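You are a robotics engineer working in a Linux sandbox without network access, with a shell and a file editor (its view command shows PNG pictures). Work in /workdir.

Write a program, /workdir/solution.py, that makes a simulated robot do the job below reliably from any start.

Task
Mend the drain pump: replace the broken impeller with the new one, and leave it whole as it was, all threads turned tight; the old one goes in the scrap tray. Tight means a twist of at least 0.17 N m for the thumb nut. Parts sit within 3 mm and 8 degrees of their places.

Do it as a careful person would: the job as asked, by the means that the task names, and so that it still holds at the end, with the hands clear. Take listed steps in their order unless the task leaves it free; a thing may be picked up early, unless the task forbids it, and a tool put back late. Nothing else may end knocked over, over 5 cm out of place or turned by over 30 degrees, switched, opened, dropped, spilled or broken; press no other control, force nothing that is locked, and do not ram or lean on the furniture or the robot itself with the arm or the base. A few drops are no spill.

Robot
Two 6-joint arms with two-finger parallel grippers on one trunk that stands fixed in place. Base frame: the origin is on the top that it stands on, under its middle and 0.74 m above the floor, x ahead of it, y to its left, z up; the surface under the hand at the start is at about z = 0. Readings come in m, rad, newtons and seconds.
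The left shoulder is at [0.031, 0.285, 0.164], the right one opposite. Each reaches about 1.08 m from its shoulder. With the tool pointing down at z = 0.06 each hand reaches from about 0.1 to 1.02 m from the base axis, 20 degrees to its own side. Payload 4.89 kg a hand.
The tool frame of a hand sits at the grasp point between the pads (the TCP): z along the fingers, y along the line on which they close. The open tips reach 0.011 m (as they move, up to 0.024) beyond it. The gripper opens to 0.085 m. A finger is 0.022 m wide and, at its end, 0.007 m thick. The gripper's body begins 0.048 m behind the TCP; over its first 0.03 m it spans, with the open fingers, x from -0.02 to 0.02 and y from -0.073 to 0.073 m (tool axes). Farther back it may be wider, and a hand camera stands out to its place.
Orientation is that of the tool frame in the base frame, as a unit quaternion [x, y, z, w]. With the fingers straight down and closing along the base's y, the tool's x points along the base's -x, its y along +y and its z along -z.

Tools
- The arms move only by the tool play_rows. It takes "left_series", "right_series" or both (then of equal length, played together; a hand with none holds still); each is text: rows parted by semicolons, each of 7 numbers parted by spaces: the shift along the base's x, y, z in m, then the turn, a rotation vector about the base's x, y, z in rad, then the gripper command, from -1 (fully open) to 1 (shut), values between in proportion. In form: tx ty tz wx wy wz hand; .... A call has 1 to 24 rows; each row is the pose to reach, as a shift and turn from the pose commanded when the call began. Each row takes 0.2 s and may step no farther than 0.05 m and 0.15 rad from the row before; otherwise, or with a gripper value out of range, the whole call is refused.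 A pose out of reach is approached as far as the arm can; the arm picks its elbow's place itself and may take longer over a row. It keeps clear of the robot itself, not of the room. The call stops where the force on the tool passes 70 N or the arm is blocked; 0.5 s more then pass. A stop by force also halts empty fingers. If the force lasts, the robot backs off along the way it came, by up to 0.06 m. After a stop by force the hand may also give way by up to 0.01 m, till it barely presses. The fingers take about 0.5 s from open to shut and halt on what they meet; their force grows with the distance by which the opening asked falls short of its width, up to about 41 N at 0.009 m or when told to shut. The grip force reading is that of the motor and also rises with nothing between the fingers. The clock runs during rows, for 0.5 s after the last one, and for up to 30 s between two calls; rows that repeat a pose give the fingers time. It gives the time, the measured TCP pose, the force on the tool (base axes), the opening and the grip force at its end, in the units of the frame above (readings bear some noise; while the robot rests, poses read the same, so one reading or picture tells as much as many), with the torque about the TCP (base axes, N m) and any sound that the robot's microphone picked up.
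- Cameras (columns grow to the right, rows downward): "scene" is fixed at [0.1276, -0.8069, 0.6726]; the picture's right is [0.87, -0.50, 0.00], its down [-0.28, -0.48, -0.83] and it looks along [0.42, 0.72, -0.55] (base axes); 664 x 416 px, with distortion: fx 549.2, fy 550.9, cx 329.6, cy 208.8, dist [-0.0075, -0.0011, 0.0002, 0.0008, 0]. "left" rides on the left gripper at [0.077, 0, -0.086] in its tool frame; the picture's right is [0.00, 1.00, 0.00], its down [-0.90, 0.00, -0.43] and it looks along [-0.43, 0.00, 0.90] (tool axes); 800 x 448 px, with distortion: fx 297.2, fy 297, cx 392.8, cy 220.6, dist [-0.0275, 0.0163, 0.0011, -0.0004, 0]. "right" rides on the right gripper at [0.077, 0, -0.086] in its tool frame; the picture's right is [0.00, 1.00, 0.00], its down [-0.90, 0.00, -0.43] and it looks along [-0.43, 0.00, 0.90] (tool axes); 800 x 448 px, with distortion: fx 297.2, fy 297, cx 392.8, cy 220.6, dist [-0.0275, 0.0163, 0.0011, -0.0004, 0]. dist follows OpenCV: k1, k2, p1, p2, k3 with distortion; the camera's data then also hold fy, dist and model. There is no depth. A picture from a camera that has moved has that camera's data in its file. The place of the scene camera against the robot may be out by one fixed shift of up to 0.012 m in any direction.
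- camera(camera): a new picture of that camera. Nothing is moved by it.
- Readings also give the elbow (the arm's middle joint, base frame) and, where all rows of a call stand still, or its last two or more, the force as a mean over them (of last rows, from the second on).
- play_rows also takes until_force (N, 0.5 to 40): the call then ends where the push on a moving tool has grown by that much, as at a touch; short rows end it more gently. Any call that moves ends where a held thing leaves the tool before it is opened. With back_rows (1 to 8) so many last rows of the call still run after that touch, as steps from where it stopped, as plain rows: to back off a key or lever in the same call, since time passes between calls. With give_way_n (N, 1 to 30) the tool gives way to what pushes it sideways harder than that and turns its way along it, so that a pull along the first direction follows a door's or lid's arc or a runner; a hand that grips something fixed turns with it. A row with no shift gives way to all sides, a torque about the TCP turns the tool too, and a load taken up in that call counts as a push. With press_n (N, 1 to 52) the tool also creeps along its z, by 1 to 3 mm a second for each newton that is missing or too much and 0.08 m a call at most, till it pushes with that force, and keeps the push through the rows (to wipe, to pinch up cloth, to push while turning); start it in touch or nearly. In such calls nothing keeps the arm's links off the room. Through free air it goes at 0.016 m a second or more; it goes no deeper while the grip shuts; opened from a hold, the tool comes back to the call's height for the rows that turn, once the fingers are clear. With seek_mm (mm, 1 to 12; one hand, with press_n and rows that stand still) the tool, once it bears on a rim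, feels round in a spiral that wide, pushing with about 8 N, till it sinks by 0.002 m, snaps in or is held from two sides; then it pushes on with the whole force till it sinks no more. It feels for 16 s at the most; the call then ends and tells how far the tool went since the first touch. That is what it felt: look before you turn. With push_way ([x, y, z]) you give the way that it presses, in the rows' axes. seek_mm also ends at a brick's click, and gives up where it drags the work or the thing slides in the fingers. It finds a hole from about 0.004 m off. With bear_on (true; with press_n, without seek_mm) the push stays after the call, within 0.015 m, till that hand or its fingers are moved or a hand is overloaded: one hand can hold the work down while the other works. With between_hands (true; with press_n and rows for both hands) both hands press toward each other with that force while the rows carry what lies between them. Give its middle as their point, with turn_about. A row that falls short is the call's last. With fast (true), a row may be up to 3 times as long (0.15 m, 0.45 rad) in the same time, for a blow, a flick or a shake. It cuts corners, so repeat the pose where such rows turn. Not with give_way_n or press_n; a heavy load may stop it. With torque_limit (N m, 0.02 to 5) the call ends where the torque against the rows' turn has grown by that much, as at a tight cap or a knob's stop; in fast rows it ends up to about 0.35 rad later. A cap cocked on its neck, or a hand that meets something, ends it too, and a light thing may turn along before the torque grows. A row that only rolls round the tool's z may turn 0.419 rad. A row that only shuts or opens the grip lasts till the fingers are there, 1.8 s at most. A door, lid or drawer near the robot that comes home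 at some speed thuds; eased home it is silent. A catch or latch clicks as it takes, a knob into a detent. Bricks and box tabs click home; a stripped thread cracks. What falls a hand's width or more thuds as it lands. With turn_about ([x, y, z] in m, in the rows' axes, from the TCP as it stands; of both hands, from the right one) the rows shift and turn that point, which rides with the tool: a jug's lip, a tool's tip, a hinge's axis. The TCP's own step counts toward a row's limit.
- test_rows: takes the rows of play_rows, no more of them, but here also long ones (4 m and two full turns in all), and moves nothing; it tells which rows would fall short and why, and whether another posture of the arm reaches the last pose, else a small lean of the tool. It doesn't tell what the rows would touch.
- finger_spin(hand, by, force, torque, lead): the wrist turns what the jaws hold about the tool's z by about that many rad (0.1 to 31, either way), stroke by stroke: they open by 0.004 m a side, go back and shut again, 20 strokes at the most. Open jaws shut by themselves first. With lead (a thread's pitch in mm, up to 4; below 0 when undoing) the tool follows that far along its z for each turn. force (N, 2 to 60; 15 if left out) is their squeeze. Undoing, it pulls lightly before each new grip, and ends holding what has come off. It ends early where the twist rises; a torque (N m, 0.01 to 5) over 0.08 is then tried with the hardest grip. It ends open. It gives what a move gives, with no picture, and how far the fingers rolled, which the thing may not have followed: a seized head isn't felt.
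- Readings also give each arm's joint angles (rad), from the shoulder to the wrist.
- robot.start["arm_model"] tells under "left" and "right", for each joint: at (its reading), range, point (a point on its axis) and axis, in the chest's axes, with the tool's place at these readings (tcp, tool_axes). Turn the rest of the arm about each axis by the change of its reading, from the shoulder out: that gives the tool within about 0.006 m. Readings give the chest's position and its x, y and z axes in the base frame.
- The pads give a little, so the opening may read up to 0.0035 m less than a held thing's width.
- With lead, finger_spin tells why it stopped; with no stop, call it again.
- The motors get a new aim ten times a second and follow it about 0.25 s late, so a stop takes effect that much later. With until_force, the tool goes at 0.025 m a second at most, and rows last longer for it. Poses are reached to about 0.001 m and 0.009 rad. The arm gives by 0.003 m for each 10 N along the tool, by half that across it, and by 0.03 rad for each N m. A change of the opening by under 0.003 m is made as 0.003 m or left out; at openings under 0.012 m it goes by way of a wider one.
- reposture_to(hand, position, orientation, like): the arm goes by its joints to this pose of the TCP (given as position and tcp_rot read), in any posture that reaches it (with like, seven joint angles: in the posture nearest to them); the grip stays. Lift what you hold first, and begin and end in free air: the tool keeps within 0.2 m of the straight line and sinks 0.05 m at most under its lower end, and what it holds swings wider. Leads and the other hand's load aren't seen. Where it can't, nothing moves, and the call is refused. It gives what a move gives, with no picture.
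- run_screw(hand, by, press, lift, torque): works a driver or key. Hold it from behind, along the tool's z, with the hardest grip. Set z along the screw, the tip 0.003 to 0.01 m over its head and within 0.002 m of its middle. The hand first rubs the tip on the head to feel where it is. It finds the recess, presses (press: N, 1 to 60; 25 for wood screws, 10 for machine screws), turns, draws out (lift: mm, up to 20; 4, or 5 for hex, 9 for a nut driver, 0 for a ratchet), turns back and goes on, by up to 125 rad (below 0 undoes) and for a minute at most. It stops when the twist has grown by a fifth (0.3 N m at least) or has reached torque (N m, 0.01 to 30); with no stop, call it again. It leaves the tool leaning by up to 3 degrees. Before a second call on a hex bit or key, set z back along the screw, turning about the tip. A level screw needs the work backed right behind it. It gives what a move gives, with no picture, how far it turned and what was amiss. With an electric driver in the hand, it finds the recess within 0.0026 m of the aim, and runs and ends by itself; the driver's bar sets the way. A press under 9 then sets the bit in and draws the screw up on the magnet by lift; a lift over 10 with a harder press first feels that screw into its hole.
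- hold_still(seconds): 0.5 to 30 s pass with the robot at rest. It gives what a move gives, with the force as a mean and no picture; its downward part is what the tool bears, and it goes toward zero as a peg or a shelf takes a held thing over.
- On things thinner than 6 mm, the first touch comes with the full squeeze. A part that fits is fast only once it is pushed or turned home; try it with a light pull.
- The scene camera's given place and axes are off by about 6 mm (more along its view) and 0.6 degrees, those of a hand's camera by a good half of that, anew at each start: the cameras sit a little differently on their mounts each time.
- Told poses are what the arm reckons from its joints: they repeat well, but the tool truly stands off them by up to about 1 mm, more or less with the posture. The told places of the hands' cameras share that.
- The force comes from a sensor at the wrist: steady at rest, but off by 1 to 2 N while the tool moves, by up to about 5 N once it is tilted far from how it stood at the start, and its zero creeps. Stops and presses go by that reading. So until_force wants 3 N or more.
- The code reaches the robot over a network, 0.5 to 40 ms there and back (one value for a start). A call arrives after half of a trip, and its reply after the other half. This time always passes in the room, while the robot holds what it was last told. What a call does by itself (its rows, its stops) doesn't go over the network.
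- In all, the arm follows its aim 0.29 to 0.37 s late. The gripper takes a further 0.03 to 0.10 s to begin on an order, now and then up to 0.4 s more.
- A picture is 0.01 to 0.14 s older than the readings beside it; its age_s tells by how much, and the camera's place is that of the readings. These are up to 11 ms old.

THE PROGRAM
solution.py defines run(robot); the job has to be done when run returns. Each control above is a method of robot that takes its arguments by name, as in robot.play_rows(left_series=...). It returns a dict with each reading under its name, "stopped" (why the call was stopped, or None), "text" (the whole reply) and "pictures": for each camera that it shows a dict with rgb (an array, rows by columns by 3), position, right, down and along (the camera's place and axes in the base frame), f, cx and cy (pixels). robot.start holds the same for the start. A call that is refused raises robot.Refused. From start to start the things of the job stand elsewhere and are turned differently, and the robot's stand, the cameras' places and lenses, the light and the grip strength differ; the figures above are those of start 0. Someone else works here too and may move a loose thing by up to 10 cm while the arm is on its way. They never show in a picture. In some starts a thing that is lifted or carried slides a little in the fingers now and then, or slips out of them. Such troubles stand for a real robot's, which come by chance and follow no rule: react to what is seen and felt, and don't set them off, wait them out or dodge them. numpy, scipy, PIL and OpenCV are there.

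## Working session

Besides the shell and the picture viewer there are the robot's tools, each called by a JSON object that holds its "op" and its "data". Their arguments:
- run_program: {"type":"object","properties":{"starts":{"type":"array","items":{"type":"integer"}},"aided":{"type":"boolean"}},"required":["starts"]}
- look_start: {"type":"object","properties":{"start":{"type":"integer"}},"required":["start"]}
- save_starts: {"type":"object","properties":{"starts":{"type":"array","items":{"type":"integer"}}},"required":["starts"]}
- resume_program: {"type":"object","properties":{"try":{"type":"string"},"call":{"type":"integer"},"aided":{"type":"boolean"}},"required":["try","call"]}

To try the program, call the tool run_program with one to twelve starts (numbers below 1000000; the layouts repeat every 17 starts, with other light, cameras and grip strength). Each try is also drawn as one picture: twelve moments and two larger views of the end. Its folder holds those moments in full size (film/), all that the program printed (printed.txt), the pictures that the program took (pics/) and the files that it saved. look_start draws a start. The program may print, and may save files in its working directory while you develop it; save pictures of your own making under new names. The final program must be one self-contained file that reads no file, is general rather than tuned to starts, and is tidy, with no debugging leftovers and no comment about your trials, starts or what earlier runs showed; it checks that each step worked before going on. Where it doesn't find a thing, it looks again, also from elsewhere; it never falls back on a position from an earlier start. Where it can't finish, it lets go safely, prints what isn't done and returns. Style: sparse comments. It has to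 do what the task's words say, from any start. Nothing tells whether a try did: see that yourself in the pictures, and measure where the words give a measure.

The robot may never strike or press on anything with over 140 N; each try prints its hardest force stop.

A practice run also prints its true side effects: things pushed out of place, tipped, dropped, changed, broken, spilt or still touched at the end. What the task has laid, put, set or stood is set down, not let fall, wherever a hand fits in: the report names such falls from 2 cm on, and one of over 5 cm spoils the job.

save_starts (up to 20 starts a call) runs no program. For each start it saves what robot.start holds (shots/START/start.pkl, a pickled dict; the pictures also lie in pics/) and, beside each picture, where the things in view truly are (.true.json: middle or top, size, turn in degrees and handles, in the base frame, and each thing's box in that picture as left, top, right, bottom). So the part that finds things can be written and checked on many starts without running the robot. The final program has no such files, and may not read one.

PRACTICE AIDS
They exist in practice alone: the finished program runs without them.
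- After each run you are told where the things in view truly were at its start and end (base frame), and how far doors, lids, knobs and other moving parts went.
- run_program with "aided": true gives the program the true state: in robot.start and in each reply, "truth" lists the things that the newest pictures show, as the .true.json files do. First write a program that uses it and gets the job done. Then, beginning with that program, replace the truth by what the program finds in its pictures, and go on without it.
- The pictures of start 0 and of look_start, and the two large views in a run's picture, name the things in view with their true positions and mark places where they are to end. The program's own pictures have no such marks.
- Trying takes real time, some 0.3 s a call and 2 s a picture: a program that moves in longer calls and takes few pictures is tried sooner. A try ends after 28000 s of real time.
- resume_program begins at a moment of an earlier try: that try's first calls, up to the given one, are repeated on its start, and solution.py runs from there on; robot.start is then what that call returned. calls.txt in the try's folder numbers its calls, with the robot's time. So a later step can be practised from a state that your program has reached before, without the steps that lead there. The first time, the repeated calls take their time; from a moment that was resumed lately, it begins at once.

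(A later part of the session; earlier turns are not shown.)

```bash
cd /workdir && wc -l src/*.py && cat build.sh && cat src/a_head.py src/b_*.py src/c_*.py
```

```text
   74 src/a_head.py
  176 src/b_shapes.py
  175 src/c_vision.py
  106 src/d_hand.py
  134 src/e_parts.py
  287 src/f_bench.py
  288 src/g_handling.py
  270 src/h_job.py
 1510 total
#!/bin/bash
cd /workdir; cat src/*.py > solution.py
[ "$1" = final ] || cat dev/hooks.py >> solution.py
python -c "import ast;compile(open('solution.py').read(),'s','exec');exec(open('solution.py').read())" && wc -l solution.py
"""Replace the impeller of the drain pump.

The right hand does the work and finds everything with its own camera, by fitting
solid models of the parts to the edges in its pictures. The left hand holds the motor
down while the old impeller is pulled.
"""
from contextlib import suppress
from functools import lru_cache
from itertools import product

import cv2
import numpy as np
from scipy import ndimage
from scipy.optimize import least_squares
from scipy.spatial import cKDTree
from scipy.spatial.transform import Rotation

PI = np.pi
MM = 0.001
UP = np.array([0.0, 0.0, 1.0])


def turn_z(angle):
    return Rotation.from_rotvec([0, 0, angle]).as_matrix()


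def turn_y(angle):
    return Rotation.from_rotvec([0, angle, 0]).as_matrix()


def wrap(angle, period=2 * PI):
    return (angle + period / 2) % period - period / 2


def unit(v):
    return v / np.maximum(np.linalg.norm(v, axis=-1, keepdims=True), 1e-12)


def best_first(rated):
    return sorted(rated, key=lambda pair: -pair[0])


class Pose:
    def __init__(self, p=(0, 0, 0), R=None):
        self.p = np.array(p, float)
        self.R = np.eye(3) if R is None else np.array(R, float)

    def __call__(self, points):
        return np.asarray(points, float) @ self.R.T + self.p

    def __matmul__(self, other):
        return Pose(self(other.p), self.R @ other.R)

    def inverse(self):
        return Pose(-self.p @ self.R, self.R.T)

    def raised(self, dz):
        return Pose(self.p + dz * UP, self.R)

    def nudged(self, change, axes=np.eye(3)):
        """Shifted along and turned about the axes by the six numbers."""
        return Pose(self.p + axes @ change[:3], Rotation.from_rotvec(axes @ change[3:]).as_matrix() @ self.R)

    @property
    def yaw(self):
        return np.arctan2(-self.R[0, 1], self.R[1, 1])

    @property
    def tilt(self):
        return np.arccos(np.clip(self.R[2, 2], -1, 1))


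def upright(x, y, z, yaw=0.0):
    return Pose((x, y, z), turn_z(yaw))


# ---------------------------------------------------------------- solid models (sizes in mm)

def line_samples(a, b, step):
    length = np.linalg.norm(b - a)
    n = max(1, int(length / step))
    share = (np.arange(n)[:, None] + 0.5) / n
    return a + share * (b - a), np.tile((b - a) / length, (n, 1))


def slab(start, way, low, high):
    way = np.where(np.abs(way) < 1e-12, 1e-12, way)
    a, b = (low - start) / way, (high - start) / way
    return np.minimum(a, b), np.maximum(a, b)


class Box:
    def __init__(self, x, y, z, drawn=True):
        self.low, self.high = np.sort(np.array([x, y, z], float).T, axis=0) * MM
        self.drawn = drawn

    def edges(self, eye, step):
        for axis in range(3):
            j, k = (axis + 1) % 3, (axis + 2) % 3
            for u in (self.low[j], self.high[j]):
                for v in (self.low[k], self.high[k]):
                    a, b = self.low.copy(), self.high.copy()
                    a[j], a[k] = b[j], b[k] = u, v
                    yield line_samples(a, b, step)

    def span(self, start, way):
        enter, leave = slab(start, way, self.low, self.high)
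        return enter.max(axis=1), leave.min(axis=1)


class Ring:
    """A circle on a face, such as the mouth of a hole."""

    def __init__(self, radius, level, at=(0, 0), axis=2):
        self.radius, self.levels, self.drawn = radius * MM, [level * MM], True
        self.frame = np.roll(np.eye(3), -(axis + 1), axis=0)
        self.at = np.array(at) * MM

    def edges(self, eye, step):
        n = max(14, int(2 * PI * self.radius / step))
        angle = 2 * PI * np.arange(n) / n
        c, s = np.cos(angle), np.sin(angle)
        for level in self.levels:
            points = np.c_[self.at + self.radius * np.c_[c, s], np.full(n, level)]
            yield points @ self.frame, np.c_[-s, c, np.zeros(n)] @ self.frame

    def span(self, start, way):
        return np.ones(len(start)), np.zeros(len(start))


class Cylinder(Ring):
    def __init__(self, radius, levels, at=(0, 0), axis=2, drawn=True):
        super().__init__(radius, 0, at, axis)
        self.levels, self.drawn = [level * MM for level in levels], drawn

    def edges(self, eye, step):
        yield from super().edges(eye, step)
        offset = (self.frame @ eye)[:2] - self.at
        distance = np.linalg.norm(offset)
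        if distance > 1.5 * self.radius:
            for side in (-1, 1):
                angle = np.arctan2(offset[1], offset[0]) + side * np.arccos(self.radius / distance)
                spot = self.at + self.radius * np.array([np.cos(angle), np.sin(angle)])
                yield line_samples(*(np.r_[spot, level] @ self.frame for level in self.levels), step)

    def span(self, start, way):
        start, way = start @ self.frame.T, way @ self.frame.T
        offset = start[:, :2] - self.at
        a = np.maximum((way[:, :2] ** 2).sum(axis=1), 1e-12)
        b = (offset * way[:, :2]).sum(axis=1)
        root = np.sqrt(np.maximum(b * b - a * ((offset ** 2).sum(axis=1) - self.radius ** 2), 0))
        enter, leave = slab(start[:, 2], way[:, 2], *self.levels)
        return np.maximum(enter, (-b - root) / a), np.minimum(leave, (-b + root) / a)


class Model:
    def __init__(self, *solids):
        self.solids = solids
        eye = np.array([1.0, 0.0, 0.0])
        self.cloud = np.concatenate([points for solid in solids for points, _ in solid.edges(eye, 6 * MM)])

    def hides(self, points, eye):
        way = unit(eye - points)
        reach = np.linalg.norm(eye - points, axis=1)
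        hidden = np.zeros(len(points), bool)
        for solid in self.solids:
            enter, leave = solid.span(points, way)
            hidden |= np.minimum(leave, reach) - np.maximum(enter, 0) > 0.5 * MM
        return hidden

    def contains(self, point):
        return self.hides(point[None], point + MM * UP)[0]

    def all_edges(self, eye, step):
        for solid in self.solids:
            if solid.drawn:
                yield from solid.edges(eye, step)

    def edges(self, eye, step):
        points, tangents = (np.concatenate(column) for column in zip(*self.all_edges(eye, step)))
        seen = ~self.hides(points, eye)
        return points[seen], tangents[seen]


class Group(Model):
    """Several models, each at its pose, as one."""

    def __init__(self, *members):
        self.members = members
        self.cloud = np.concatenate([pose(model.cloud) for model, pose in members])

    def hides(self, points, eye):
        return np.any([model.hides(pose.inverse()(points), pose.inverse()(eye)) for model, pose in self.members], axis=0)

    def all_edges(self, eye, step):
        for model, pose in self.members:
            for points, tangents in model.all_edges(pose.inverse()(eye), step):
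                yield pose(points), tangents @ pose.R.T


SIDES = (-1, 1)
STUD_Y = 56
NUT = Model(Cylinder(7, (0, 6)), Cylinder(12.4, (6, 16)), Ring(3.3, 16), Ring(3.3, 0))
PLATE = Model(Box((-23.9, 23.9), (-68, 68), (0, 4)), Ring(17.5, 4), Ring(17.5, 0),
              *(Box((21.6 * s, 23.9 * s), (-36, 36), (4, 12.8)) for s in SIDES),
              *(Ring(3.5, z, (0, STUD_Y * s)) for s in SIDES for z in (0, 4)))
HOUSING = Model(Cylinder(36, (0, 34)), Cylinder(16, (34, 65)), Ring(11.8, 66.3), Ring(30.8, 0),
                Cylinder(11.2, (-72, -34), (0, 18.2), axis=0))
IMPELLER = Model(Cylinder(7.5, (0, 25.7)), Box((-21, 21), (-1.5, 1.5), (1, 13.7)),
                 Box((-1.5, 1.5), (-21, 21), (1, 13.7)))
TRAY = Model(Box((-55, 55), (-45, 45), (24.9, 25)), Box((-52, 52), (-42, 42), (24.9, 25)),
             Box((-55, 55), (-45, 45), (0, 1), drawn=False))
MOTOR = Model(Box((-49.9, 49.9), (-70, 70), (0, 3)), Box((-30, 30), (-30, 30), (3, 52), drawn=False),
              Box((30, 48), (-25, 25), (8, 46), drawn=False), Box((-56, -42), (-18, 18), (54, 78), drawn=False),
              Cylinder(41.7, (52, 62), drawn=False), Ring(41.8, 67.5), Ring(30.8, 62), Ring(36, 62),
              Box((-10, 10), (-68, 68), (54.3, 60.3)),
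              *(Cylinder(5.7, (60, 92.5), (0, STUD_Y * s), drawn=False) for s in SIDES),
              *(Cylinder(2.5, (92.5, 113.5), (0, STUD_Y * s)) for s in SIDES),
              *(Box(s * np.array(x), t * np.array(y), (0, 8), drawn=False) for s, t in product(SIDES, SIDES)
                for x, y in (((12.5, 30), (71, 78)), ((50, 57.5), (36, 54)))))


def finger_reach(gap):
    """How far the fingertips stand beyond the tool point at this opening."""
    return np.sqrt(0.0575 ** 2 - (gap / 2 - 0.0055) ** 2) - 0.033


def gripper_boxes(gap):
    inner, tip = gap / 2 / MM - 0.4, finger_reach(gap) / MM + 1
    boxes = [Box((-26, 26), (-45, 45), (-76, -46)), Box((-40, 40), (-45, 45), (-140, -76))]
    for s in SIDES:
        boxes += [Box((-12, 12), (inner * s, (inner + 9) * s), (-60, tip)),
                  Box((-15, 15), ((inner + 2) * s, (inner + 17) * s), (-60, tip - 16)),
                  Box((-20, 20), (min(inner, 14) * s, 76 * s), (-80, tip - 46))]
    return boxes


@lru_cache(maxsize=64)
def hand_model(gap):
    return Model(*gripper_boxes(gap), Box((40, 100), (-25, 25), (-120, -66)))


def distances_from_hand(tool, gap, points):
    """How far each point stays from the hand and its camera as they come in along the tool's z."""
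    local, distances = tool.inverse()(points), []
    for box in hand_model(gap).solids:
        outside = np.maximum(np.maximum(box.low - local, local - box.high), 0)
        outside[:, 2] = np.maximum(local[:, 2] - box.high[2], 0)
        distances.append(np.linalg.norm(outside, axis=1))
    return np.min(distances, axis=0)


# ---------------------------------------------------------------- pictures

class View:
    """One picture of the hand camera, with the tool's pose and opening when it was taken."""

    def __init__(self, picture, tool, gap, mount):
        self.told = Pose(picture["position"], np.array([picture[k] for k in ("right", "down", "along")]).T)
        self.camera = self.told @ mount
        self.focal = np.array([picture["f"], picture.get("fy", picture["f"])])
        self.centre = np.array([picture["cx"], picture["cy"]])
        self.dist = np.array(picture.get("dist", np.zeros(5)), float)
        self.rgb = cv2.GaussianBlur(picture["rgb"].astype(np.float32), (0, 0), 0.7)
        self.tone = np.log(self.rgb + 25)
        self.tool, self.gripper = tool, (Model(*gripper_boxes(gap)), tool)

    def project(self, points, camera=None):
        camera = camera or self.camera
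        q = (points - camera.p) @ camera.R
        depth = np.maximum(q[..., 2], 1e-3)
        x, y = np.clip(q[..., 0] / depth, -3, 3), np.clip(q[..., 1] / depth, -3, 3)
        k1, k2, p1, p2, k3 = self.dist
        r2 = x * x + y * y
        radial = 1 + r2 * (k1 + r2 * (k2 + r2 * k3))
        return self.centre + self.focal * np.stack([x * radial + 2 * p1 * x * y + p2 * (r2 + 2 * x * x),
                                                    y * radial + p1 * (r2 + 2 * y * y) + 2 * p2 * x * y], -1)

    def shows(self, points, blockers=()):
        pixels = self.project(points)
        seen = ((pixels > 3) & (pixels < np.array(self.rgb.shape[1::-1]) - 4)).all(axis=1)
        for model, pose in (self.gripper, *blockers):
            back = pose.inverse()
            seen &= ~model.hides(back(points), back(self.camera.p))
        return seen

    def sample(self, image, pixels):
        grid = np.asarray(pixels, np.float32)
        grid = grid if grid.ndim == 3 else grid[None]
        values = cv2.remap(image, grid[..., 0], grid[..., 1], cv2.INTER_LINEAR, borderMode=cv2.BORDER_REPLICATE)
        return values if np.ndim(pixels) == 3 else values[0]

    def outline(self, model, pose, blockers=(), spacing=3.0):
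        """The model's edges that this picture should show: own points, pixels and normals."""
        step = spacing * np.linalg.norm(pose.p - self.camera.p) / self.focal[0]
        points, tangents = model.edges(pose.inverse()(self.camera.p), step)
        pixels = self.project(pose(points))
        along = self.project(pose(points + step * tangents)) - pixels
        keep = self.shows(pose(points), blockers) & (np.linalg.norm(along, axis=1) > 0.25 * spacing)
        return points[keep], pixels[keep], unit(along[keep])[:, ::-1] * [1, -1]

    def edge_offsets(self, pixels, normals, reach):
        """Distance along each normal to the likeliest edge, and that edge's strength (0 to 1)."""
        steps = np.arange(-reach - 1, reach + 1.01, 0.5)
        line = pixels[:, None] + steps[None, :, None] * normals[:, None]
        beside = normals[:, None, ::-1] * [1, -1]
        profile = sum(self.sample(self.rgb, line + k * beside) for k in (-1, 0, 1)) / 3
        slope = np.sqrt(((profile[:, 2:] - profile[:, :-2]) ** 2).mean(axis=2))
        before, here, after = slope[:, :-2], slope[:, 1:-1], slope[:, 2:]
        steps = steps[2:-2]
        faint = 0.03 * (profile[:, 2:-2].mean(axis=2) + 25)
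        strength = np.where((here >= before) & (here > after), here ** 2 / (here ** 2 + faint ** 2), 0)
        best = np.argmax(strength * np.exp(-0.7 * (steps / reach) ** 2), axis=1)
        pick = np.arange(len(best)), best
        bend = np.minimum(before[pick] - 2 * here[pick] + after[pick], -1e-9)
        return steps[best] + np.clip(0.25 * (before[pick] - after[pick]) / bend, -0.25, 0.25), strength[pick]

    def evidence(self, model, pose, blockers=()):
        """For each visible edge point of the model, how well the picture bears it out (0 to 1)."""
        _, pixels, normals = self.outline(model, pose, blockers)
        if not len(pixels):
            return np.zeros(0)
        offsets, strength = self.edge_offsets(pixels, normals, 2.0)
        return strength * np.exp(-(offsets / 1.2) ** 2)

    def edge_field(self, grid, cell, blockers):
        """Edge directions (as doubled angles) of the picture, laid onto a level grid."""
        pixel = np.linalg.norm(grid - self.camera.p, axis=-1).min() / self.focal[0]
        flat = self.sample(cv2.GaussianBlur(self.tone, (0, 0), max(0.3, 0.5 * cell / pixel)), self.project(grid))
        along_x, along_y = np.gradient(flat, axis=(0, 1))
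        field = ((along_x + 1j * along_y) ** 2).mean(axis=2)
        seen = self.shows(grid[::2, ::2].reshape(-1, 3), blockers).reshape(grid[::2, ::2].shape[:2])
        seen = seen.repeat(2, axis=0).repeat(2, axis=1)[:grid.shape[0], :grid.shape[1]]
        return ndimage.gaussian_filter(seen * field / (np.abs(field) + 0.03 ** 2), 0.6).astype(np.complex64)

    def tint(self, points):
        """Red against blue and red against green at these points."""
        red, green, blue = np.log(np.median(self.sample(self.rgb, self.project(points)), axis=0) + 5)
        return np.array([red - blue, red - green])


def support(views, model, pose, blockers=()):
    """The share of the model's visible edges that the pictures bear out."""
    evidence = np.concatenate([view.evidence(model, pose, blockers) for view in views])
    return evidence.sum() / max(len(evidence), 25 * len(views))


def matches(views, model, period, lies, low, high, blockers=(), count=4, cell=1.5 * MM):
    """The likeliest poses of the model with its lowest point between two corners, best first.

    Each lie (a rotation) is tried at all yaws and gives up to count poses.
    """
    cells, directions = np.array([cell, cell, 2 * cell]), 12
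    size = ((np.array(high) - low) / cells).astype(int) + 1
    shapes = []
    for lie in lies:
        points, tangents = (column @ lie.T for column in model.edges(10 * UP @ lie, 2 * cell))
        level = np.flatnonzero(np.abs(tangents[:, 2]) < 0.7)
        level = level[::max(1, len(level) // 100)]
        origin = -(model.cloud @ lie[2]).min() * UP
        shapes.append((lie, origin, points[level] + origin, np.arctan2(tangents[level, 1], tangents[level, 0])))
    every = np.concatenate([shape[2] for shape in shapes])
    margin = int(np.hypot(every[:, 0], every[:, 1]).max() / cell) + 2
    axes = [low[k] + cell * np.arange(-margin, size[k] + margin) for k in (0, 1)]
    levels = {h + k for h in np.round(every[:, 2] / cells[2]).astype(int) for k in range(size[2])}
    volume = np.zeros((directions, max(levels) + 1, len(axes[0]), len(axes[1])), np.float32)
    phases = -np.exp(-2j * PI * np.arange(directions) / directions)[:, None, None]
    for h in levels:
        grid = np.stack(np.meshgrid(*axes, [low[2] + h * cells[2]], indexing="ij"), -1)[:, :, 0]
        volume[:, h] = (phases * sum(view.edge_field(grid, cell, blockers) for view in views)).real

    found = []
    for lie, origin, points, angles in shapes:
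        best, best_yaw = np.full(size[[2, 0, 1]], -np.inf), np.zeros(size[[2, 0, 1]])
        for yaw in np.arange(0, period if abs(lie[2, 2]) > 0.999 else 2 * PI, 2 / margin):
            spots = np.round(points @ turn_z(yaw).T / cells).astype(int) + (margin, margin, 0)
            score = np.zeros(best.shape, np.float32)
            for (i, j, h), d in zip(spots, np.round((angles + yaw) / PI * directions).astype(int) % directions):
                score += volume[d, h:h + size[2], i:i + size[0], j:j + size[1]]
            best_yaw[score > best], best = yaw, np.maximum(best, score)
        peaks = np.argwhere(best == ndimage.maximum_filter(best, 7))
        for h, i, j in peaks[np.argsort(-best[tuple(peaks.T)])[:count]]:
            pose = Pose(low + cells * (i, j, h) + origin, turn_z(best_yaw[h, i, j]) @ lie)
            found.append((best[h, i, j] / len(points), pose))
    return [pose for _, pose in best_first(found)]


def adjust(views, arrange, numbers, blockers=(), reaches=(6, 4, 3, 2, 2)):
    """Find the numbers that lay the bodies' edges onto the pictures' edges.

    arrange(numbers) gives each view's camera and the bodies; a number of 1 is a likely error.
    """
    count = len(numbers)
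    for reach in reaches:
        cameras, bodies = arrange(numbers)
        nudged = [arrange(numbers + 0.01 * e) for e in np.eye(count)]
        rows, wanted, weights = [], [], []
        for i, view in enumerate(views):
            view.camera = cameras[i]
            for k, body in enumerate(bodies):
                points, pixels, normals = view.outline(*body, [*bodies[:k], *bodies[k + 1:], *blockers])
                if len(points) < 8:
                    continue
                offsets, strength = view.edge_offsets(pixels, normals, reach)
                shifts = [view.project(b[k][1](points), c[i]) - pixels for c, b in nudged]
                rows.append((np.array(shifts) * normals).sum(axis=2).T / 0.01)
                wanted.append(offsets)
                weights.append(strength)
        if not rows:
            break
        rows, wanted, weights = np.concatenate(rows), np.concatenate(wanted), np.concatenate(weights)
        step = np.zeros(count)
        for _ in range(5):
            w = weights / (1 + ((wanted - rows @ step) / (0.3 * reach)) ** 2) ** 2
            step = np.linalg.solve(rows.T @ (w[:, None] * rows) + np.eye(count), rows.T @ (w * wanted) - numbers)
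        numbers = numbers + step
    return numbers


def fit(views, model, pose, freedom, blockers=(), reaches=(6, 4, 3, 2, 2), axes=np.eye(3)):
    """freedom: the likely error for shifts along and turns about the axes (0 holds one fixed)."""
    cameras = [view.camera for view in views]
    numbers = adjust(views, lambda n: (cameras, [(model, pose.nudged(n * freedom, axes))]), np.zeros(6), blockers,
                     reaches)
    return pose.nudged(numbers * freedom, axes)
```

```bash
cd /workdir && cat src/d_*.py src/e_*.py
```

```text
# ---------------------------------------------------------------- moving a hand
# An aim is (x, y, z, lean about x, lean about y, yaw); its yaw may run past half a turn.

DOWN = np.diag([-1.0, 1.0, -1.0])
HIGHER = np.array([0, 0, 1.0, 0, 0, 0])


def tool_pose(aim):
    return Pose(aim[:3], turn_z(aim[5]) @ Rotation.from_rotvec([aim[3], aim[4], 0]).as_matrix() @ DOWN)


def aim_for(tool, near_yaw=0.6):
    turn = tool.R @ DOWN
    quat = Rotation.from_matrix(turn).as_quat()
    yaw = near_yaw + wrap(2 * np.arctan2(quat[2], quat[3]) - near_yaw)
    return np.r_[tool.p, Rotation.from_matrix(turn_z(-yaw) @ turn).as_rotvec()[:2], yaw]


def plumb(position, yaw):
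    return np.r_[position, 0, 0, yaw]


def row_count(start, end, step):
    change = end - start
    return max(1, int(np.ceil(max(np.linalg.norm(change[:3]) / step, np.linalg.norm(change[3:]) / 0.135))))


class Hand:
    def __init__(self, robot, side):
        self.robot, self.side, self.reply = robot, side, robot.start
        self.opening = self.gap if self.read("finger_force") < 5 else 0.0
        self.catch_up()

    def read(self, name):
        return np.array(self.reply[f"{self.side}_{name}"], float)

    @property
    def gap(self):
        return float(self.read("finger_gap"))

    @property
    def upward_force(self):
        return self.read("ft_force")[2]

    @property
    def tool(self):
        return Pose(self.read("position"), Rotation.from_quat(self.read("tcp_rot")).as_matrix())

    @property
    def middle_yaw(self):
        """The yaw at which the wrist is in the middle of its range."""
        return self.read("joint angles")[0] * (1 if self.side == "right" else -1)

    def measured(self):
        wrist = self.read("joint angles")[6] * (1 if self.side == "right" else -1)
        return aim_for(self.tool, self.middle_yaw - wrist)

    def catch_up(self):
        """Count further moves from where the tool really is."""
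        self.aim = self.measured()

    def play(self, steps, **options):
        """Play (aim, opening) steps as one call. True if the last aim was reached."""
        start, rows = tool_pose(self.aim), []
        for aim, opening in steps:
            turn = Rotation.from_matrix(tool_pose(aim).R @ start.R.T).as_rotvec()
            if abs(turn[2] - (aim[5] - self.aim[5])) > PI:
                turn -= 2 * PI * unit(turn)
            row = (*(aim[:3] - start.p), *turn, np.clip(1 - 2 * opening / 0.085, -1, 1))
            rows.append(" ".join(f"{value:.5f}" for value in row))
        self.reply = self.robot.play_rows(**{f"{self.side}_series": ";".join(rows)}, **options)
        self.aim, self.opening = steps[-1]
        error = np.abs(self.measured() - self.aim)
        give = 0.3 * MM * np.linalg.norm(self.read("ft_force"))
        reached = not self.reply["stopped"] and error[:3].max() < 4 * MM + give and error[3:].max() < 0.1
        if not reached or "press_n" in options:
            self.catch_up()
        return reached

    def move(self, *aims, opening=None, step=0.04, **options):
        opening = self.opening if opening is None else opening
        way = []
        for start, end in zip((self.aim, *aims), aims):
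            way += list(np.linspace(start, end, row_count(start, end, step) + 1)[1:])
        steps = [(aim, opening) for aim in (*way, way[-1])]
        return all(self.play(steps[k:k + 21], **options) for k in range(0, len(steps), 21))

    def feel(self, aim, force=5.0, step=2 * MM):
        """Move slowly until something is touched. True if nothing was."""
        return self.move(aim, step=step, until_force=force)

    def press(self, force, rows=6, **options):
        self.play([(self.aim, self.opening)] * rows, press_n=force, **options)

    def set_opening(self, opening):
        self.play([(self.aim, opening)] * 2)

    def rolling(self, angle, rise, opening):
        count = max(1, int(np.ceil(abs(angle) / 0.41)))
        return [(self.aim + np.array([0, 0, rise, 0, 0, angle]) * k / count, opening) for k in range(1, count + 1)]

    def regrip(self, yaw, opening):
        back = self.rolling(yaw - self.aim[5], 0, opening)
        return self.play([(self.aim, opening)] * 2 + back + [back[-1]] * 2 + [(back[-1][0], 0.0)])


# ---------------------------------------------------------------- the parts

class Stuck(Exception):
    """The job cannot go on."""


    """A part was lost or would not go in, and has to be taken anew."""


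def persist(action, tries=12):
    for left in reversed(range(tries)):
        try:
            return action()
        except Again as trouble:
            if not left:
                raise Stuck(trouble)
            print(f"Trying again: {trouble}.")


def circle(radius, z, at=(0, 0)):
    angle = np.arange(8) * PI / 4
    return np.c_[at[0] + radius * np.cos(angle), at[1] + radius * np.sin(angle), np.full(8, z)] * MM


def lies(*tilts):
    """Upright, and tipped by each (tilt, the sides it may tip to)."""
    return [np.eye(3), *(turn_y(tilt) @ turn_z(side) for tilt, sides in tilts for side in sides)]


class Pinch:
    """A way to grip a part, in mm: the level on its axis, its width there, how far the
    fingertips pass that level, the opening to come in with, and the hand's yaws."""

    def __init__(self, level, width, depth, opening, yaws):
        self.level, self.width, self.depth, self.opening = np.array([level, width, depth, opening]) * MM
        self.yaws = yaws

    def tool(self, yaw, pitch=0.0, shift=0.0, depth=None):
        back = finger_reach(self.width) - (depth or self.depth)
        return tool_pose(np.array([0, 0, self.level, 0, pitch, yaw])) @ Pose((shift, 0, -back))


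class Part:
    """Sizes are given in mm. colour: limits of red against blue and against green, compared with the mat;
    period: the turn after which it looks the same; lead_in: the height over its seat at which it first meets
    the pump; play: how it can shift and turn on its seat; aside: how far left of the pump it is best laid down."""

    def __init__(self, name, model, colour, face, period, lies, pinches=(None,), seat=(0, 0, 0), lead_in=0,
                 play=(0, 0, 0), least_support=0.48, aside=250):
        self.name, self.model, self.colour, self.face, self.period = name, model, colour, face, period
        self.lies, self.pinches, self.least_support, self.cloud = lies, pinches, least_support, model.cloud
        self.seat, self.lead_in, self.aside = Pose(np.array(seat) * MM), lead_in * MM, aside * MM
        self.play = np.array([play[0] * MM, play[0] * MM, play[1] * MM, 0, 0, play[2]])
        self.middle, self.radius = self.cloud.mean(axis=0), np.hypot(*self.cloud[:, :2].T).max()
        self.cell = 1.5 * MM if self.radius < 0.03 else 2 * MM
        self.pose, self.lost, self.seated, self.over_seat = None, True, False, 0.0
        self.pinch, self.in_hand, self.misses = pinches[0], None, []

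    @property
    def squarely_held(self):
        return self.pinch is self.pinches[0] and self.in_hand.tilt > PI - 0.08


GREY = ((-0.35, -0.2), (0.35, 0.25))
BRASS = ((0.5, -0.1), (3.0, 0.6))
BROWN = ((0.35, 0.08), (3.0, 0.7))
RED = ((0.5, 0.55), (4.0, 4.0))
QUARTERS = np.arange(4) * PI / 2


def thumb_nut(side):
    return Part(f"{'left' if side > 0 else 'right'} thumb nut", NUT, BRASS, circle(8, 16), PI / 18,
                lies(*((tilt, [0]) for tilt in (0.4, 0.84, PI / 2, 2.6, PI))),
                [Pinch(11, 24.8, 7.6, 34, np.arange(12) * PI / 6)],
                (0, side * STUD_Y, 100), 14, (0, 1, 0), aside=side * 35)


def clamp_plate():
    return Part("clamp plate", PLATE, GREY, circle(8, 4, (0, 38)), PI,
                lies((0.2, QUARTERS[:2]), (0.45, QUARTERS[:2]), (0.8, QUARTERS[:2]), (PI, [0])),
                [Pinch(7, 47.9, 4.5, 60, (PI / 2, -PI / 2))], (0, 0, 96), 33, (1, 1, 0.02), aside=160)


def housing():
    return Part("housing", HOUSING, GREY, circle(28, 34), 2 * PI,
                lies((0.3, QUARTERS), (0.7, QUARTERS), (PI / 2, range(-2, 3)), (2.13, (-2, 2)), (PI, [0])),
                [Pinch(52, 32, 10.5, 48, np.roll(np.arange(-5, 11) * PI / 12, -5)),
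                 Pinch(20, 72, 6, 85, np.arange(-11, 13) * PI / 12)],
                (0, 0, 62), 12, (1, 0.3, 0.03), 0.5, aside=-150)


def impeller(name, colour, least_support):
    return Part(name, IMPELLER, colour, circle(4, 26), PI / 2,
                lies((0.4, (0, PI / 4)), (1.0, [PI / 4]), (PI / 2, [PI / 4]), (2.2, [PI / 4]), (PI, [0])),
                [Pinch(21, 14.8, 4.5, 26, PI / 2 + np.arange(8) * PI / 4), Pinch(7, 42, 5, 54, QUARTERS)],
                (0, 0, 64), 13, (0, 0, 0.2), least_support)


BOARD_HEIGHT = 0.009
BOARD = np.array([[-0.18, -0.39], [0.12, 0.39]])  # from the pump's axis
TRAY_FLOOR = 4 * MM
LOOK_HEIGHT = 0.2
MOST_LEAN = np.array([0.45, 0.97])
LOW_LEAN = (-0.62, 0.97)  # about y, next to the floor, where the camera is in the way
SHOULDER = (0.031, -0.285)
ARM_BASES = (((0.06, -0.42), 0.28), ((0.06, 0.42), 0.33))  # and how near the right hand can work to each
FLAT = np.array([3 * MM, 3 * MM, 0, 0, 0, 0.05])
LOOSE = np.array([4 * MM, 4 * MM, 3 * MM, 0.2, 0.2, 0.3])
MOUNT_ERROR = np.repeat([4 * MM, 0.007], 3)

HELPER_OPENING = 0.06
PITCH = 1 * MM
THREAD = 6.1 * MM
STROKE = 2.62  # half the wrist's swing
TIGHT = 0.27


def within_reach(place):
    for base, near in ARM_BASES:
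        place = base + unit(place - base) * max(near, np.linalg.norm(place - base))
    return place


def overreach(aim):
    wrist = tool_pose(aim)((0, 0, -0.22))[:2]
    return np.linalg.norm(within_reach(wrist) - wrist)


def wrist_allows(aim):
    x, y = aim[:2] - SHOULDER
    return abs(aim[5] - np.arctan2(y, x)) < 2.4 and (np.abs(aim[3:5]) <= MOST_LEAN).all()
```

```bash
cd /workdir && cat src/f_*.py
```

```text
# ---------------------------------------------------------------- finding things

class Bench:
    """The hands and what is known about the things on the board."""

    def __init__(self, robot):
        self.robot = robot
        self.hand, self.helper = Hand(robot, "right"), Hand(robot, "left")
        self.nuts, self.plate, self.housing = [thumb_nut(side) for side in SIDES], clamp_plate(), housing()
        self.old, self.new = impeller("broken impeller", BROWN, 0.35), impeller("new impeller", GREY, 0.48)
        self.tray = Part("scrap tray", TRAY, RED, circle(28, 4), PI, lies(), least_support=0.35)
        self.cover = [self.housing, self.plate, *self.nuts]
        self.parts = [*self.cover, self.old, self.new, self.tray]
        self.mount, self.mat_tint, self.pump, self.held = Pose(), np.zeros(2), None, None

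    @property
    def level(self):
        return BOARD_HEIGHT if self.pump is None else self.pump.p[2]

    def look(self):
        picture = self.robot.camera(camera="right")["pictures"]["right"]
        return View(picture, self.hand.tool, self.hand.gap, self.mount)

    def standing(self, but=None):
        return [p for p in self.parts if not p.lost and p is not but and p is not self.held]

    def hand_blockers(self):
        held = [(self.held.model, self.hand.tool @ self.held.in_hand)] if self.held else []
        return [(hand_model(self.helper.gap), self.helper.tool), *held]

    def blockers(self, but):
        others = [(p.model, p.pose) for p in self.standing(but) if p is not self.tray]
        return [(MOTOR, self.pump), *others, *self.hand_blockers()]

    def obstacles(self, but):
        return np.concatenate([self.pump(MOTOR.cloud), *(p.pose(p.cloud) for p in self.standing(but))])

    def in_tray(self, position):
        return not self.tray.lost and (np.abs(self.tray.pose.inverse()(position)[:2]) < (0.052, 0.042)).all()

    def floor(self, position):
        offset = self.pump.inverse()(position)[:2]
        on_board = (np.clip(offset, *BOARD) == offset).all()
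        return self.level + TRAY_FLOOR * self.in_tray(position) - BOARD_HEIGHT * (not on_board)

    def over_floor(self, part, pose):
        return pose(part.cloud)[:, 2].min() - (self.level if part is self.tray else self.floor(pose.p))

    def put_on_seat(self, part, over=0.0):
        seat = self.pump @ part.seat.raised(over)
        if part.model is IMPELLER and part.pose is not None:
            seat.R = turn_z(part.pose.yaw)
        part.pose, part.lost, part.seated, part.over_seat = seat, False, True, over

    def go(self, *aims, **options):
        reached = self.hand.move(*aims, **options)
        self.check_grip()
        if not reached:
            raise Again("the hand did not get there")

    def travel(self, aim, height=LOOK_HEIGHT):
        """Rise, cross over and stop above the aim."""
        here, there = self.hand.aim.copy(), aim.copy()
        there[2] = self.level + height
        here[2] = max(here[2], there[2])
        for stop in (here, np.r_[there[:2], here[2], there[3:]], there):
            if np.abs(stop - self.hand.aim).max() > 1.5 * MM:
                self.go(stop)

    def look_down_on(self, position, yaw, height=LOOK_HEIGHT):
        place = np.clip(position[:2], (0.24, -0.5), (self.pump.p[0] + 0.09, 0.3))
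        self.travel(plumb((*within_reach(place), 0), yaw), height)

    def grips(self, part):
        return abs(self.hand.gap - part.pinch.width) < 3 * MM

    def check_grip(self):
        part = self.held
        if part and self.hand.gap < part.pinch.width - 4 * MM:
            part.pose, part.lost, part.seated = self.hand.tool @ part.in_hand, True, False
            self.held = None
            raise Again(f"the {part.name} slipped from the fingers")

    # ------------------------------------------------------------ the pump

    def whole_pump(self):
        return Group((MOTOR, Pose()), *((p.model, p.seat.raised(p.over_seat)) for p in self.cover if p.seated))

    def match_pump(self, view, centre, span):
        whole, blockers = self.whole_pump(), self.hand_blockers()
        centre, span = np.r_[centre[:2], self.level], np.r_[span, 0]
        poses = [fit([view], whole, pose, FLAT, blockers) for pose in matches(
            [view], whole, 2 * PI, lies(), centre - span, centre + span, blockers, cell=2.5 * MM)]
        return best_first((support([view], whole, pose, blockers), pose) for pose in poses)[0]

    def find_pump(self):
        for x, y in ((0.36, -0.05), (0.36, -0.3), (0.36, 0.2), (0.3, -0.15), (0.45, -0.15)):
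            self.travel(plumb((x, y, 0), 0), 0.3)
            view = self.look()
            borne, pose = self.match_pump(view, (x, y), (0.18, 0.35))
            if borne > 0.4:
                self.pump = pose
                for part in self.parts:
                    if part.seated:
                        self.put_on_seat(part, part.over_seat)
                mat = pose(np.mgrid[-0.16:0.1:12j, -0.36:0.36:25j, 0:0:1j].reshape(3, -1).T)
                self.mat_tint = view.tint(mat[view.shows(mat, self.hand_blockers())])
                return view
        raise Stuck("the pump was not found")

    def fit_mount(self, views):
        """Fit the camera's mount and the whole pump to views from all sides. True if they all agree."""
        whole, blockers = self.whole_pump(), self.hand_blockers()
        points, freedom = whole.cloud[::40], FLAT + 2 * MM * HIGHER
        seen = [view.project(self.match_pump(view, self.pump.p, (0.02, 0.02))[1](points)) for view in views]

        def state(numbers):
            return self.mount.nudged(numbers[:6] * MOUNT_ERROR), self.pump.nudged(numbers[6:] * freedom)

        def misfit(numbers):
            mount, pump = state(numbers)
            return np.concatenate([numbers, *((view.project(pump(points), view.told @ mount) - pixels).ravel()
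                                              for view, pixels in zip(views, seen))])

        def arrange(numbers):
            mount, pump = state(numbers)
            return [view.told @ mount for view in views], [(whole, pump)]

        rough = least_squares(misfit, np.zeros(12), loss="cauchy", f_scale=2).x
        self.mount, self.pump = state(adjust(views, arrange, rough, blockers, (4, 3, 3, 2, 2, 1.5, 1.5)))
        for view in views:
            view.camera = view.told @ self.mount
        return min(support([view], whole, self.pump, blockers) for view in views) > 0.35

    def calibrate(self):
        """Learn how the camera really sits on the hand. Gives a view of the whole board."""
        self.mount = Pose()
        views = [self.find_pump()]
        x, y, z = self.pump.p
        for aim in (plumb((x, y, z + 0.19), -PI / 2), (x + 0.03, y, z + 0.2, 0, 0.45, 0),
                    (x - 0.04, y, z + 0.175, 0, -0.5, 0), *(plumb((x, y, z + 0.19), yaw) for yaw in QUARTERS[:3])):
            self.go(np.array(aim))
            views.append(self.look())
        if not self.fit_mount(views):
            raise Again("the pump does not look as expected")
        for part in self.cover:
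            self.put_on_seat(part)
        return views[0]

    def measure_pump(self, views):
        """Fit the pump with all that sits on it. True if the pictures bear it out."""
        seated, blockers = [p for p in self.standing() if p.seated], self.hand_blockers()
        for part in seated:
            self.put_on_seat(part, part.over_seat)
        offsets = [self.pump.inverse() @ p.pose for p in seated]
        freedom = np.array([FLAT, *(p.play for p in seated)])
        free = freedom > 0

        def arrange(numbers):
            changes = freedom.copy()
            changes[free] *= numbers
            pump = self.pump.nudged(changes[0])
            return [view.camera for view in views], [(MOTOR, pump), *(
                (part.model, pump @ offset.nudged(change)) for part, offset, change in zip(seated, offsets, changes[1:]))]

        bodies = arrange(adjust(views, arrange, np.zeros(free.sum()), blockers, (5, 3, 2, 2, 1.5)))[1]
        pump = bodies[0][1]
        if support(views, Group(*((model, pump.inverse() @ pose) for model, pose in bodies)), pump, blockers) < 0.45:
            return False
        self.pump = pump
        for part, (_, pose) in zip(seated, bodies[1:]):
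            part.pose = pose
        return True

    def sits(self, views, part):
        return support(views, part.model, part.pose, self.blockers(part)) > part.least_support - 0.1

    # ------------------------------------------------------------ loose things

    def could_be(self, views, part, pose):
        """Whether the thing there has the part's colour, which a glint may hide in some views, and is no other."""
        tints = [view.tint(pose(part.face)) - self.mat_tint for view in views]
        middle, twins = pose(part.middle), [p for p in self.standing(part) if p.model is part.model]
        return (any((tint > part.colour[0]).all() and (tint < part.colour[1]).all() for tint in tints)
                and all(np.linalg.norm(middle - twin.pose(twin.middle)) > 0.014 for twin in twins)
                and not MOTOR.contains(self.pump.inverse()(middle)))

    def floor_matches(self, views, part, lies, centre, span, count, depth=0.0):
        low, high = np.r_[centre[:2] - span, self.level - depth], np.r_[centre[:2] + span, self.level + 0.1 * MM]
        poses = matches(views, part.model, part.period, lies, low, high, self.blockers(part), count, part.cell)
        return [pose.raised(-self.over_floor(part, pose)) for pose in poses]

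    def spot(self, view, part, centre=None, span=(0.12, 0.12)):
        """Look for a loose part at its last place, or upright somewhere around. True if it is there."""
        blockers, poses = self.blockers(part), []
        if part.lost or part.pose.tilt < 0.01:
            poses = self.floor_matches([view], part, lies(), part.pose.p if centre is None else centre, span, 6)
            poses = [fit([view], part.model, pose, FLAT, blockers) for pose in poses]
            poses = [pose for pose in poses if self.could_be([view], part, pose)]
        if not part.lost:
            poses.append(fit([view], part.model, part.pose, FLAT, blockers))
        supports = [support([view], part.model, pose, blockers) for pose in poses]
        if max(supports, default=0) < part.least_support:
            return False
        part.pose, part.lost = poses[np.argmax(supports)], False
        return True

    def sighted(self, part):
        """Take a picture and measure the part in it; without it there, it counts as lost."""
        view = self.look()
        if not (self.measure_pump([view]) if part.seated else self.spot(view, part)):
            part.lost, part.seated = True, False
        return not part.lost

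    def note_moves(self, view):
        """Follow the loose things that should be in this picture."""
        for part in self.standing():
            blockers = self.blockers(part)
            if (not part.seated and view.shows(part.pose(part.face), blockers).all()
                    and support([view], part.model, part.pose, blockers) < part.least_support):
                self.spot(view, part)

    def views_around(self, centre):
        views = []
        for yaw in (-PI / 2, 0, PI / 2, 2.3):
            self.look_down_on(centre - 0.06 * turn_z(yaw)[:, 0], yaw, 0.22)
            views.append(self.look())
        return views

    def rated(self, views, part, start, tilting=False):
        """Fit the part from this start. Gives how well that is borne out, and the pose."""
        blockers, aloft = self.blockers(part), self.over_floor(part, start) > MM
        pose = fit(views, part.model, start, LOOSE * (1, 1, aloft or tilting, tilting, tilting, 1), blockers)
        height = self.over_floor(part, pose)
        if height < -2.5 * MM or not self.could_be(views, part, pose):
            return 0.0, pose
        misses = sum(np.linalg.norm(pose.p - place) < 5 * MM for place, _ in part.misses)
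        merit = support(views, part.model, pose, blockers) - 0.07 * tilting - 0.03 * misses
        return merit, pose.raised(-height * (height < 2.5 * MM))

    def hunt(self, views, part, centre, span):
        """The best rated pose of a part that may lie in any way, on the floor or on the pump."""
        starts = self.floor_matches(views, part, part.lies, centre, span, 3, BOARD_HEIGHT)
        low = np.maximum(self.pump.p + (-0.075, -0.085, 0.003), np.r_[centre[:2] - span, 0])
        high = np.minimum(self.pump.p + (0.06, 0.085, 0.13), np.r_[centre[:2] + span, 1])
        if part is not self.tray and (low < high).all():
            starts += matches(views, part.model, part.period, part.lies, low, high, self.blockers(part), 2, part.cell)
        found, leads = best_first(self.rated(views, part, start) for start in starts), []
        for _, pose in found:
            if len(leads) < 2 and all(np.linalg.norm(pose(part.middle) - lead(part.middle)) > 0.02 for lead in leads):
                leads.append(pose)
        if part.radius < 0.03:  # small parts show too few edges to tell their lie at once
            for lead, lie, yaw in product(leads, part.lies, np.arange(16) * PI / 8):
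                start = Pose(lead(part.middle) - turn_z(yaw) @ lie @ part.middle, turn_z(yaw) @ lie)
                start = start.raised(self.over_floor(part, lead) - self.over_floor(part, start))
                found.append(self.rated(views, part, start))
        found = best_first(found)[:6]
        return best_first(found + [self.rated(views, part, pose, tilting=True) for _, pose in found])[0]

    def note_found(self, part, pose):
        part.pose, part.lost = pose, False
        offset = (self.pump @ part.seat).inverse() @ pose
        aligned = part.model is IMPELLER or abs(wrap(offset.yaw, part.period)) < 0.1
        if (part is not self.tray and aligned and pose.tilt < 0.05
                and np.hypot(*offset.p[:2]) < 2.5 * MM and -3 * MM < offset.p[2] < 8 * MM):
            self.put_on_seat(part, max(offset.p[2], 0))

    def search(self, part):
        """Look for a lost part around its last place, then all over the board and beside it."""
        places = [self.pump((x, y, 0)) for y in (0, -0.25, 0.25, -0.4, 0.4) for x in (-0.13, 0.05)]
        found = []
        for centre in [part.pose.p] * (part.pose is not None) + places:
            views = self.views_around(centre)
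            if np.abs(centre - self.pump.p)[:2].max() < 0.12 and not self.measure_pump(views):
                self.find_pump()
            merit, pose = self.hunt(views, part, centre, 0.15)
            if merit > part.least_support - 0.1 and np.abs(pose.p - centre)[:2].max() > 0.06:
                merit, pose = self.hunt(self.views_around(pose.p), part, pose.p, 0.04)
            found.append((merit, pose))
            if merit > part.least_support + 0.03:
                break
        merit, pose = best_first(found)[0]
        if merit < part.least_support - 0.06:
            raise Stuck(f"the {part.name} was not found")
        self.note_found(part, pose)
```

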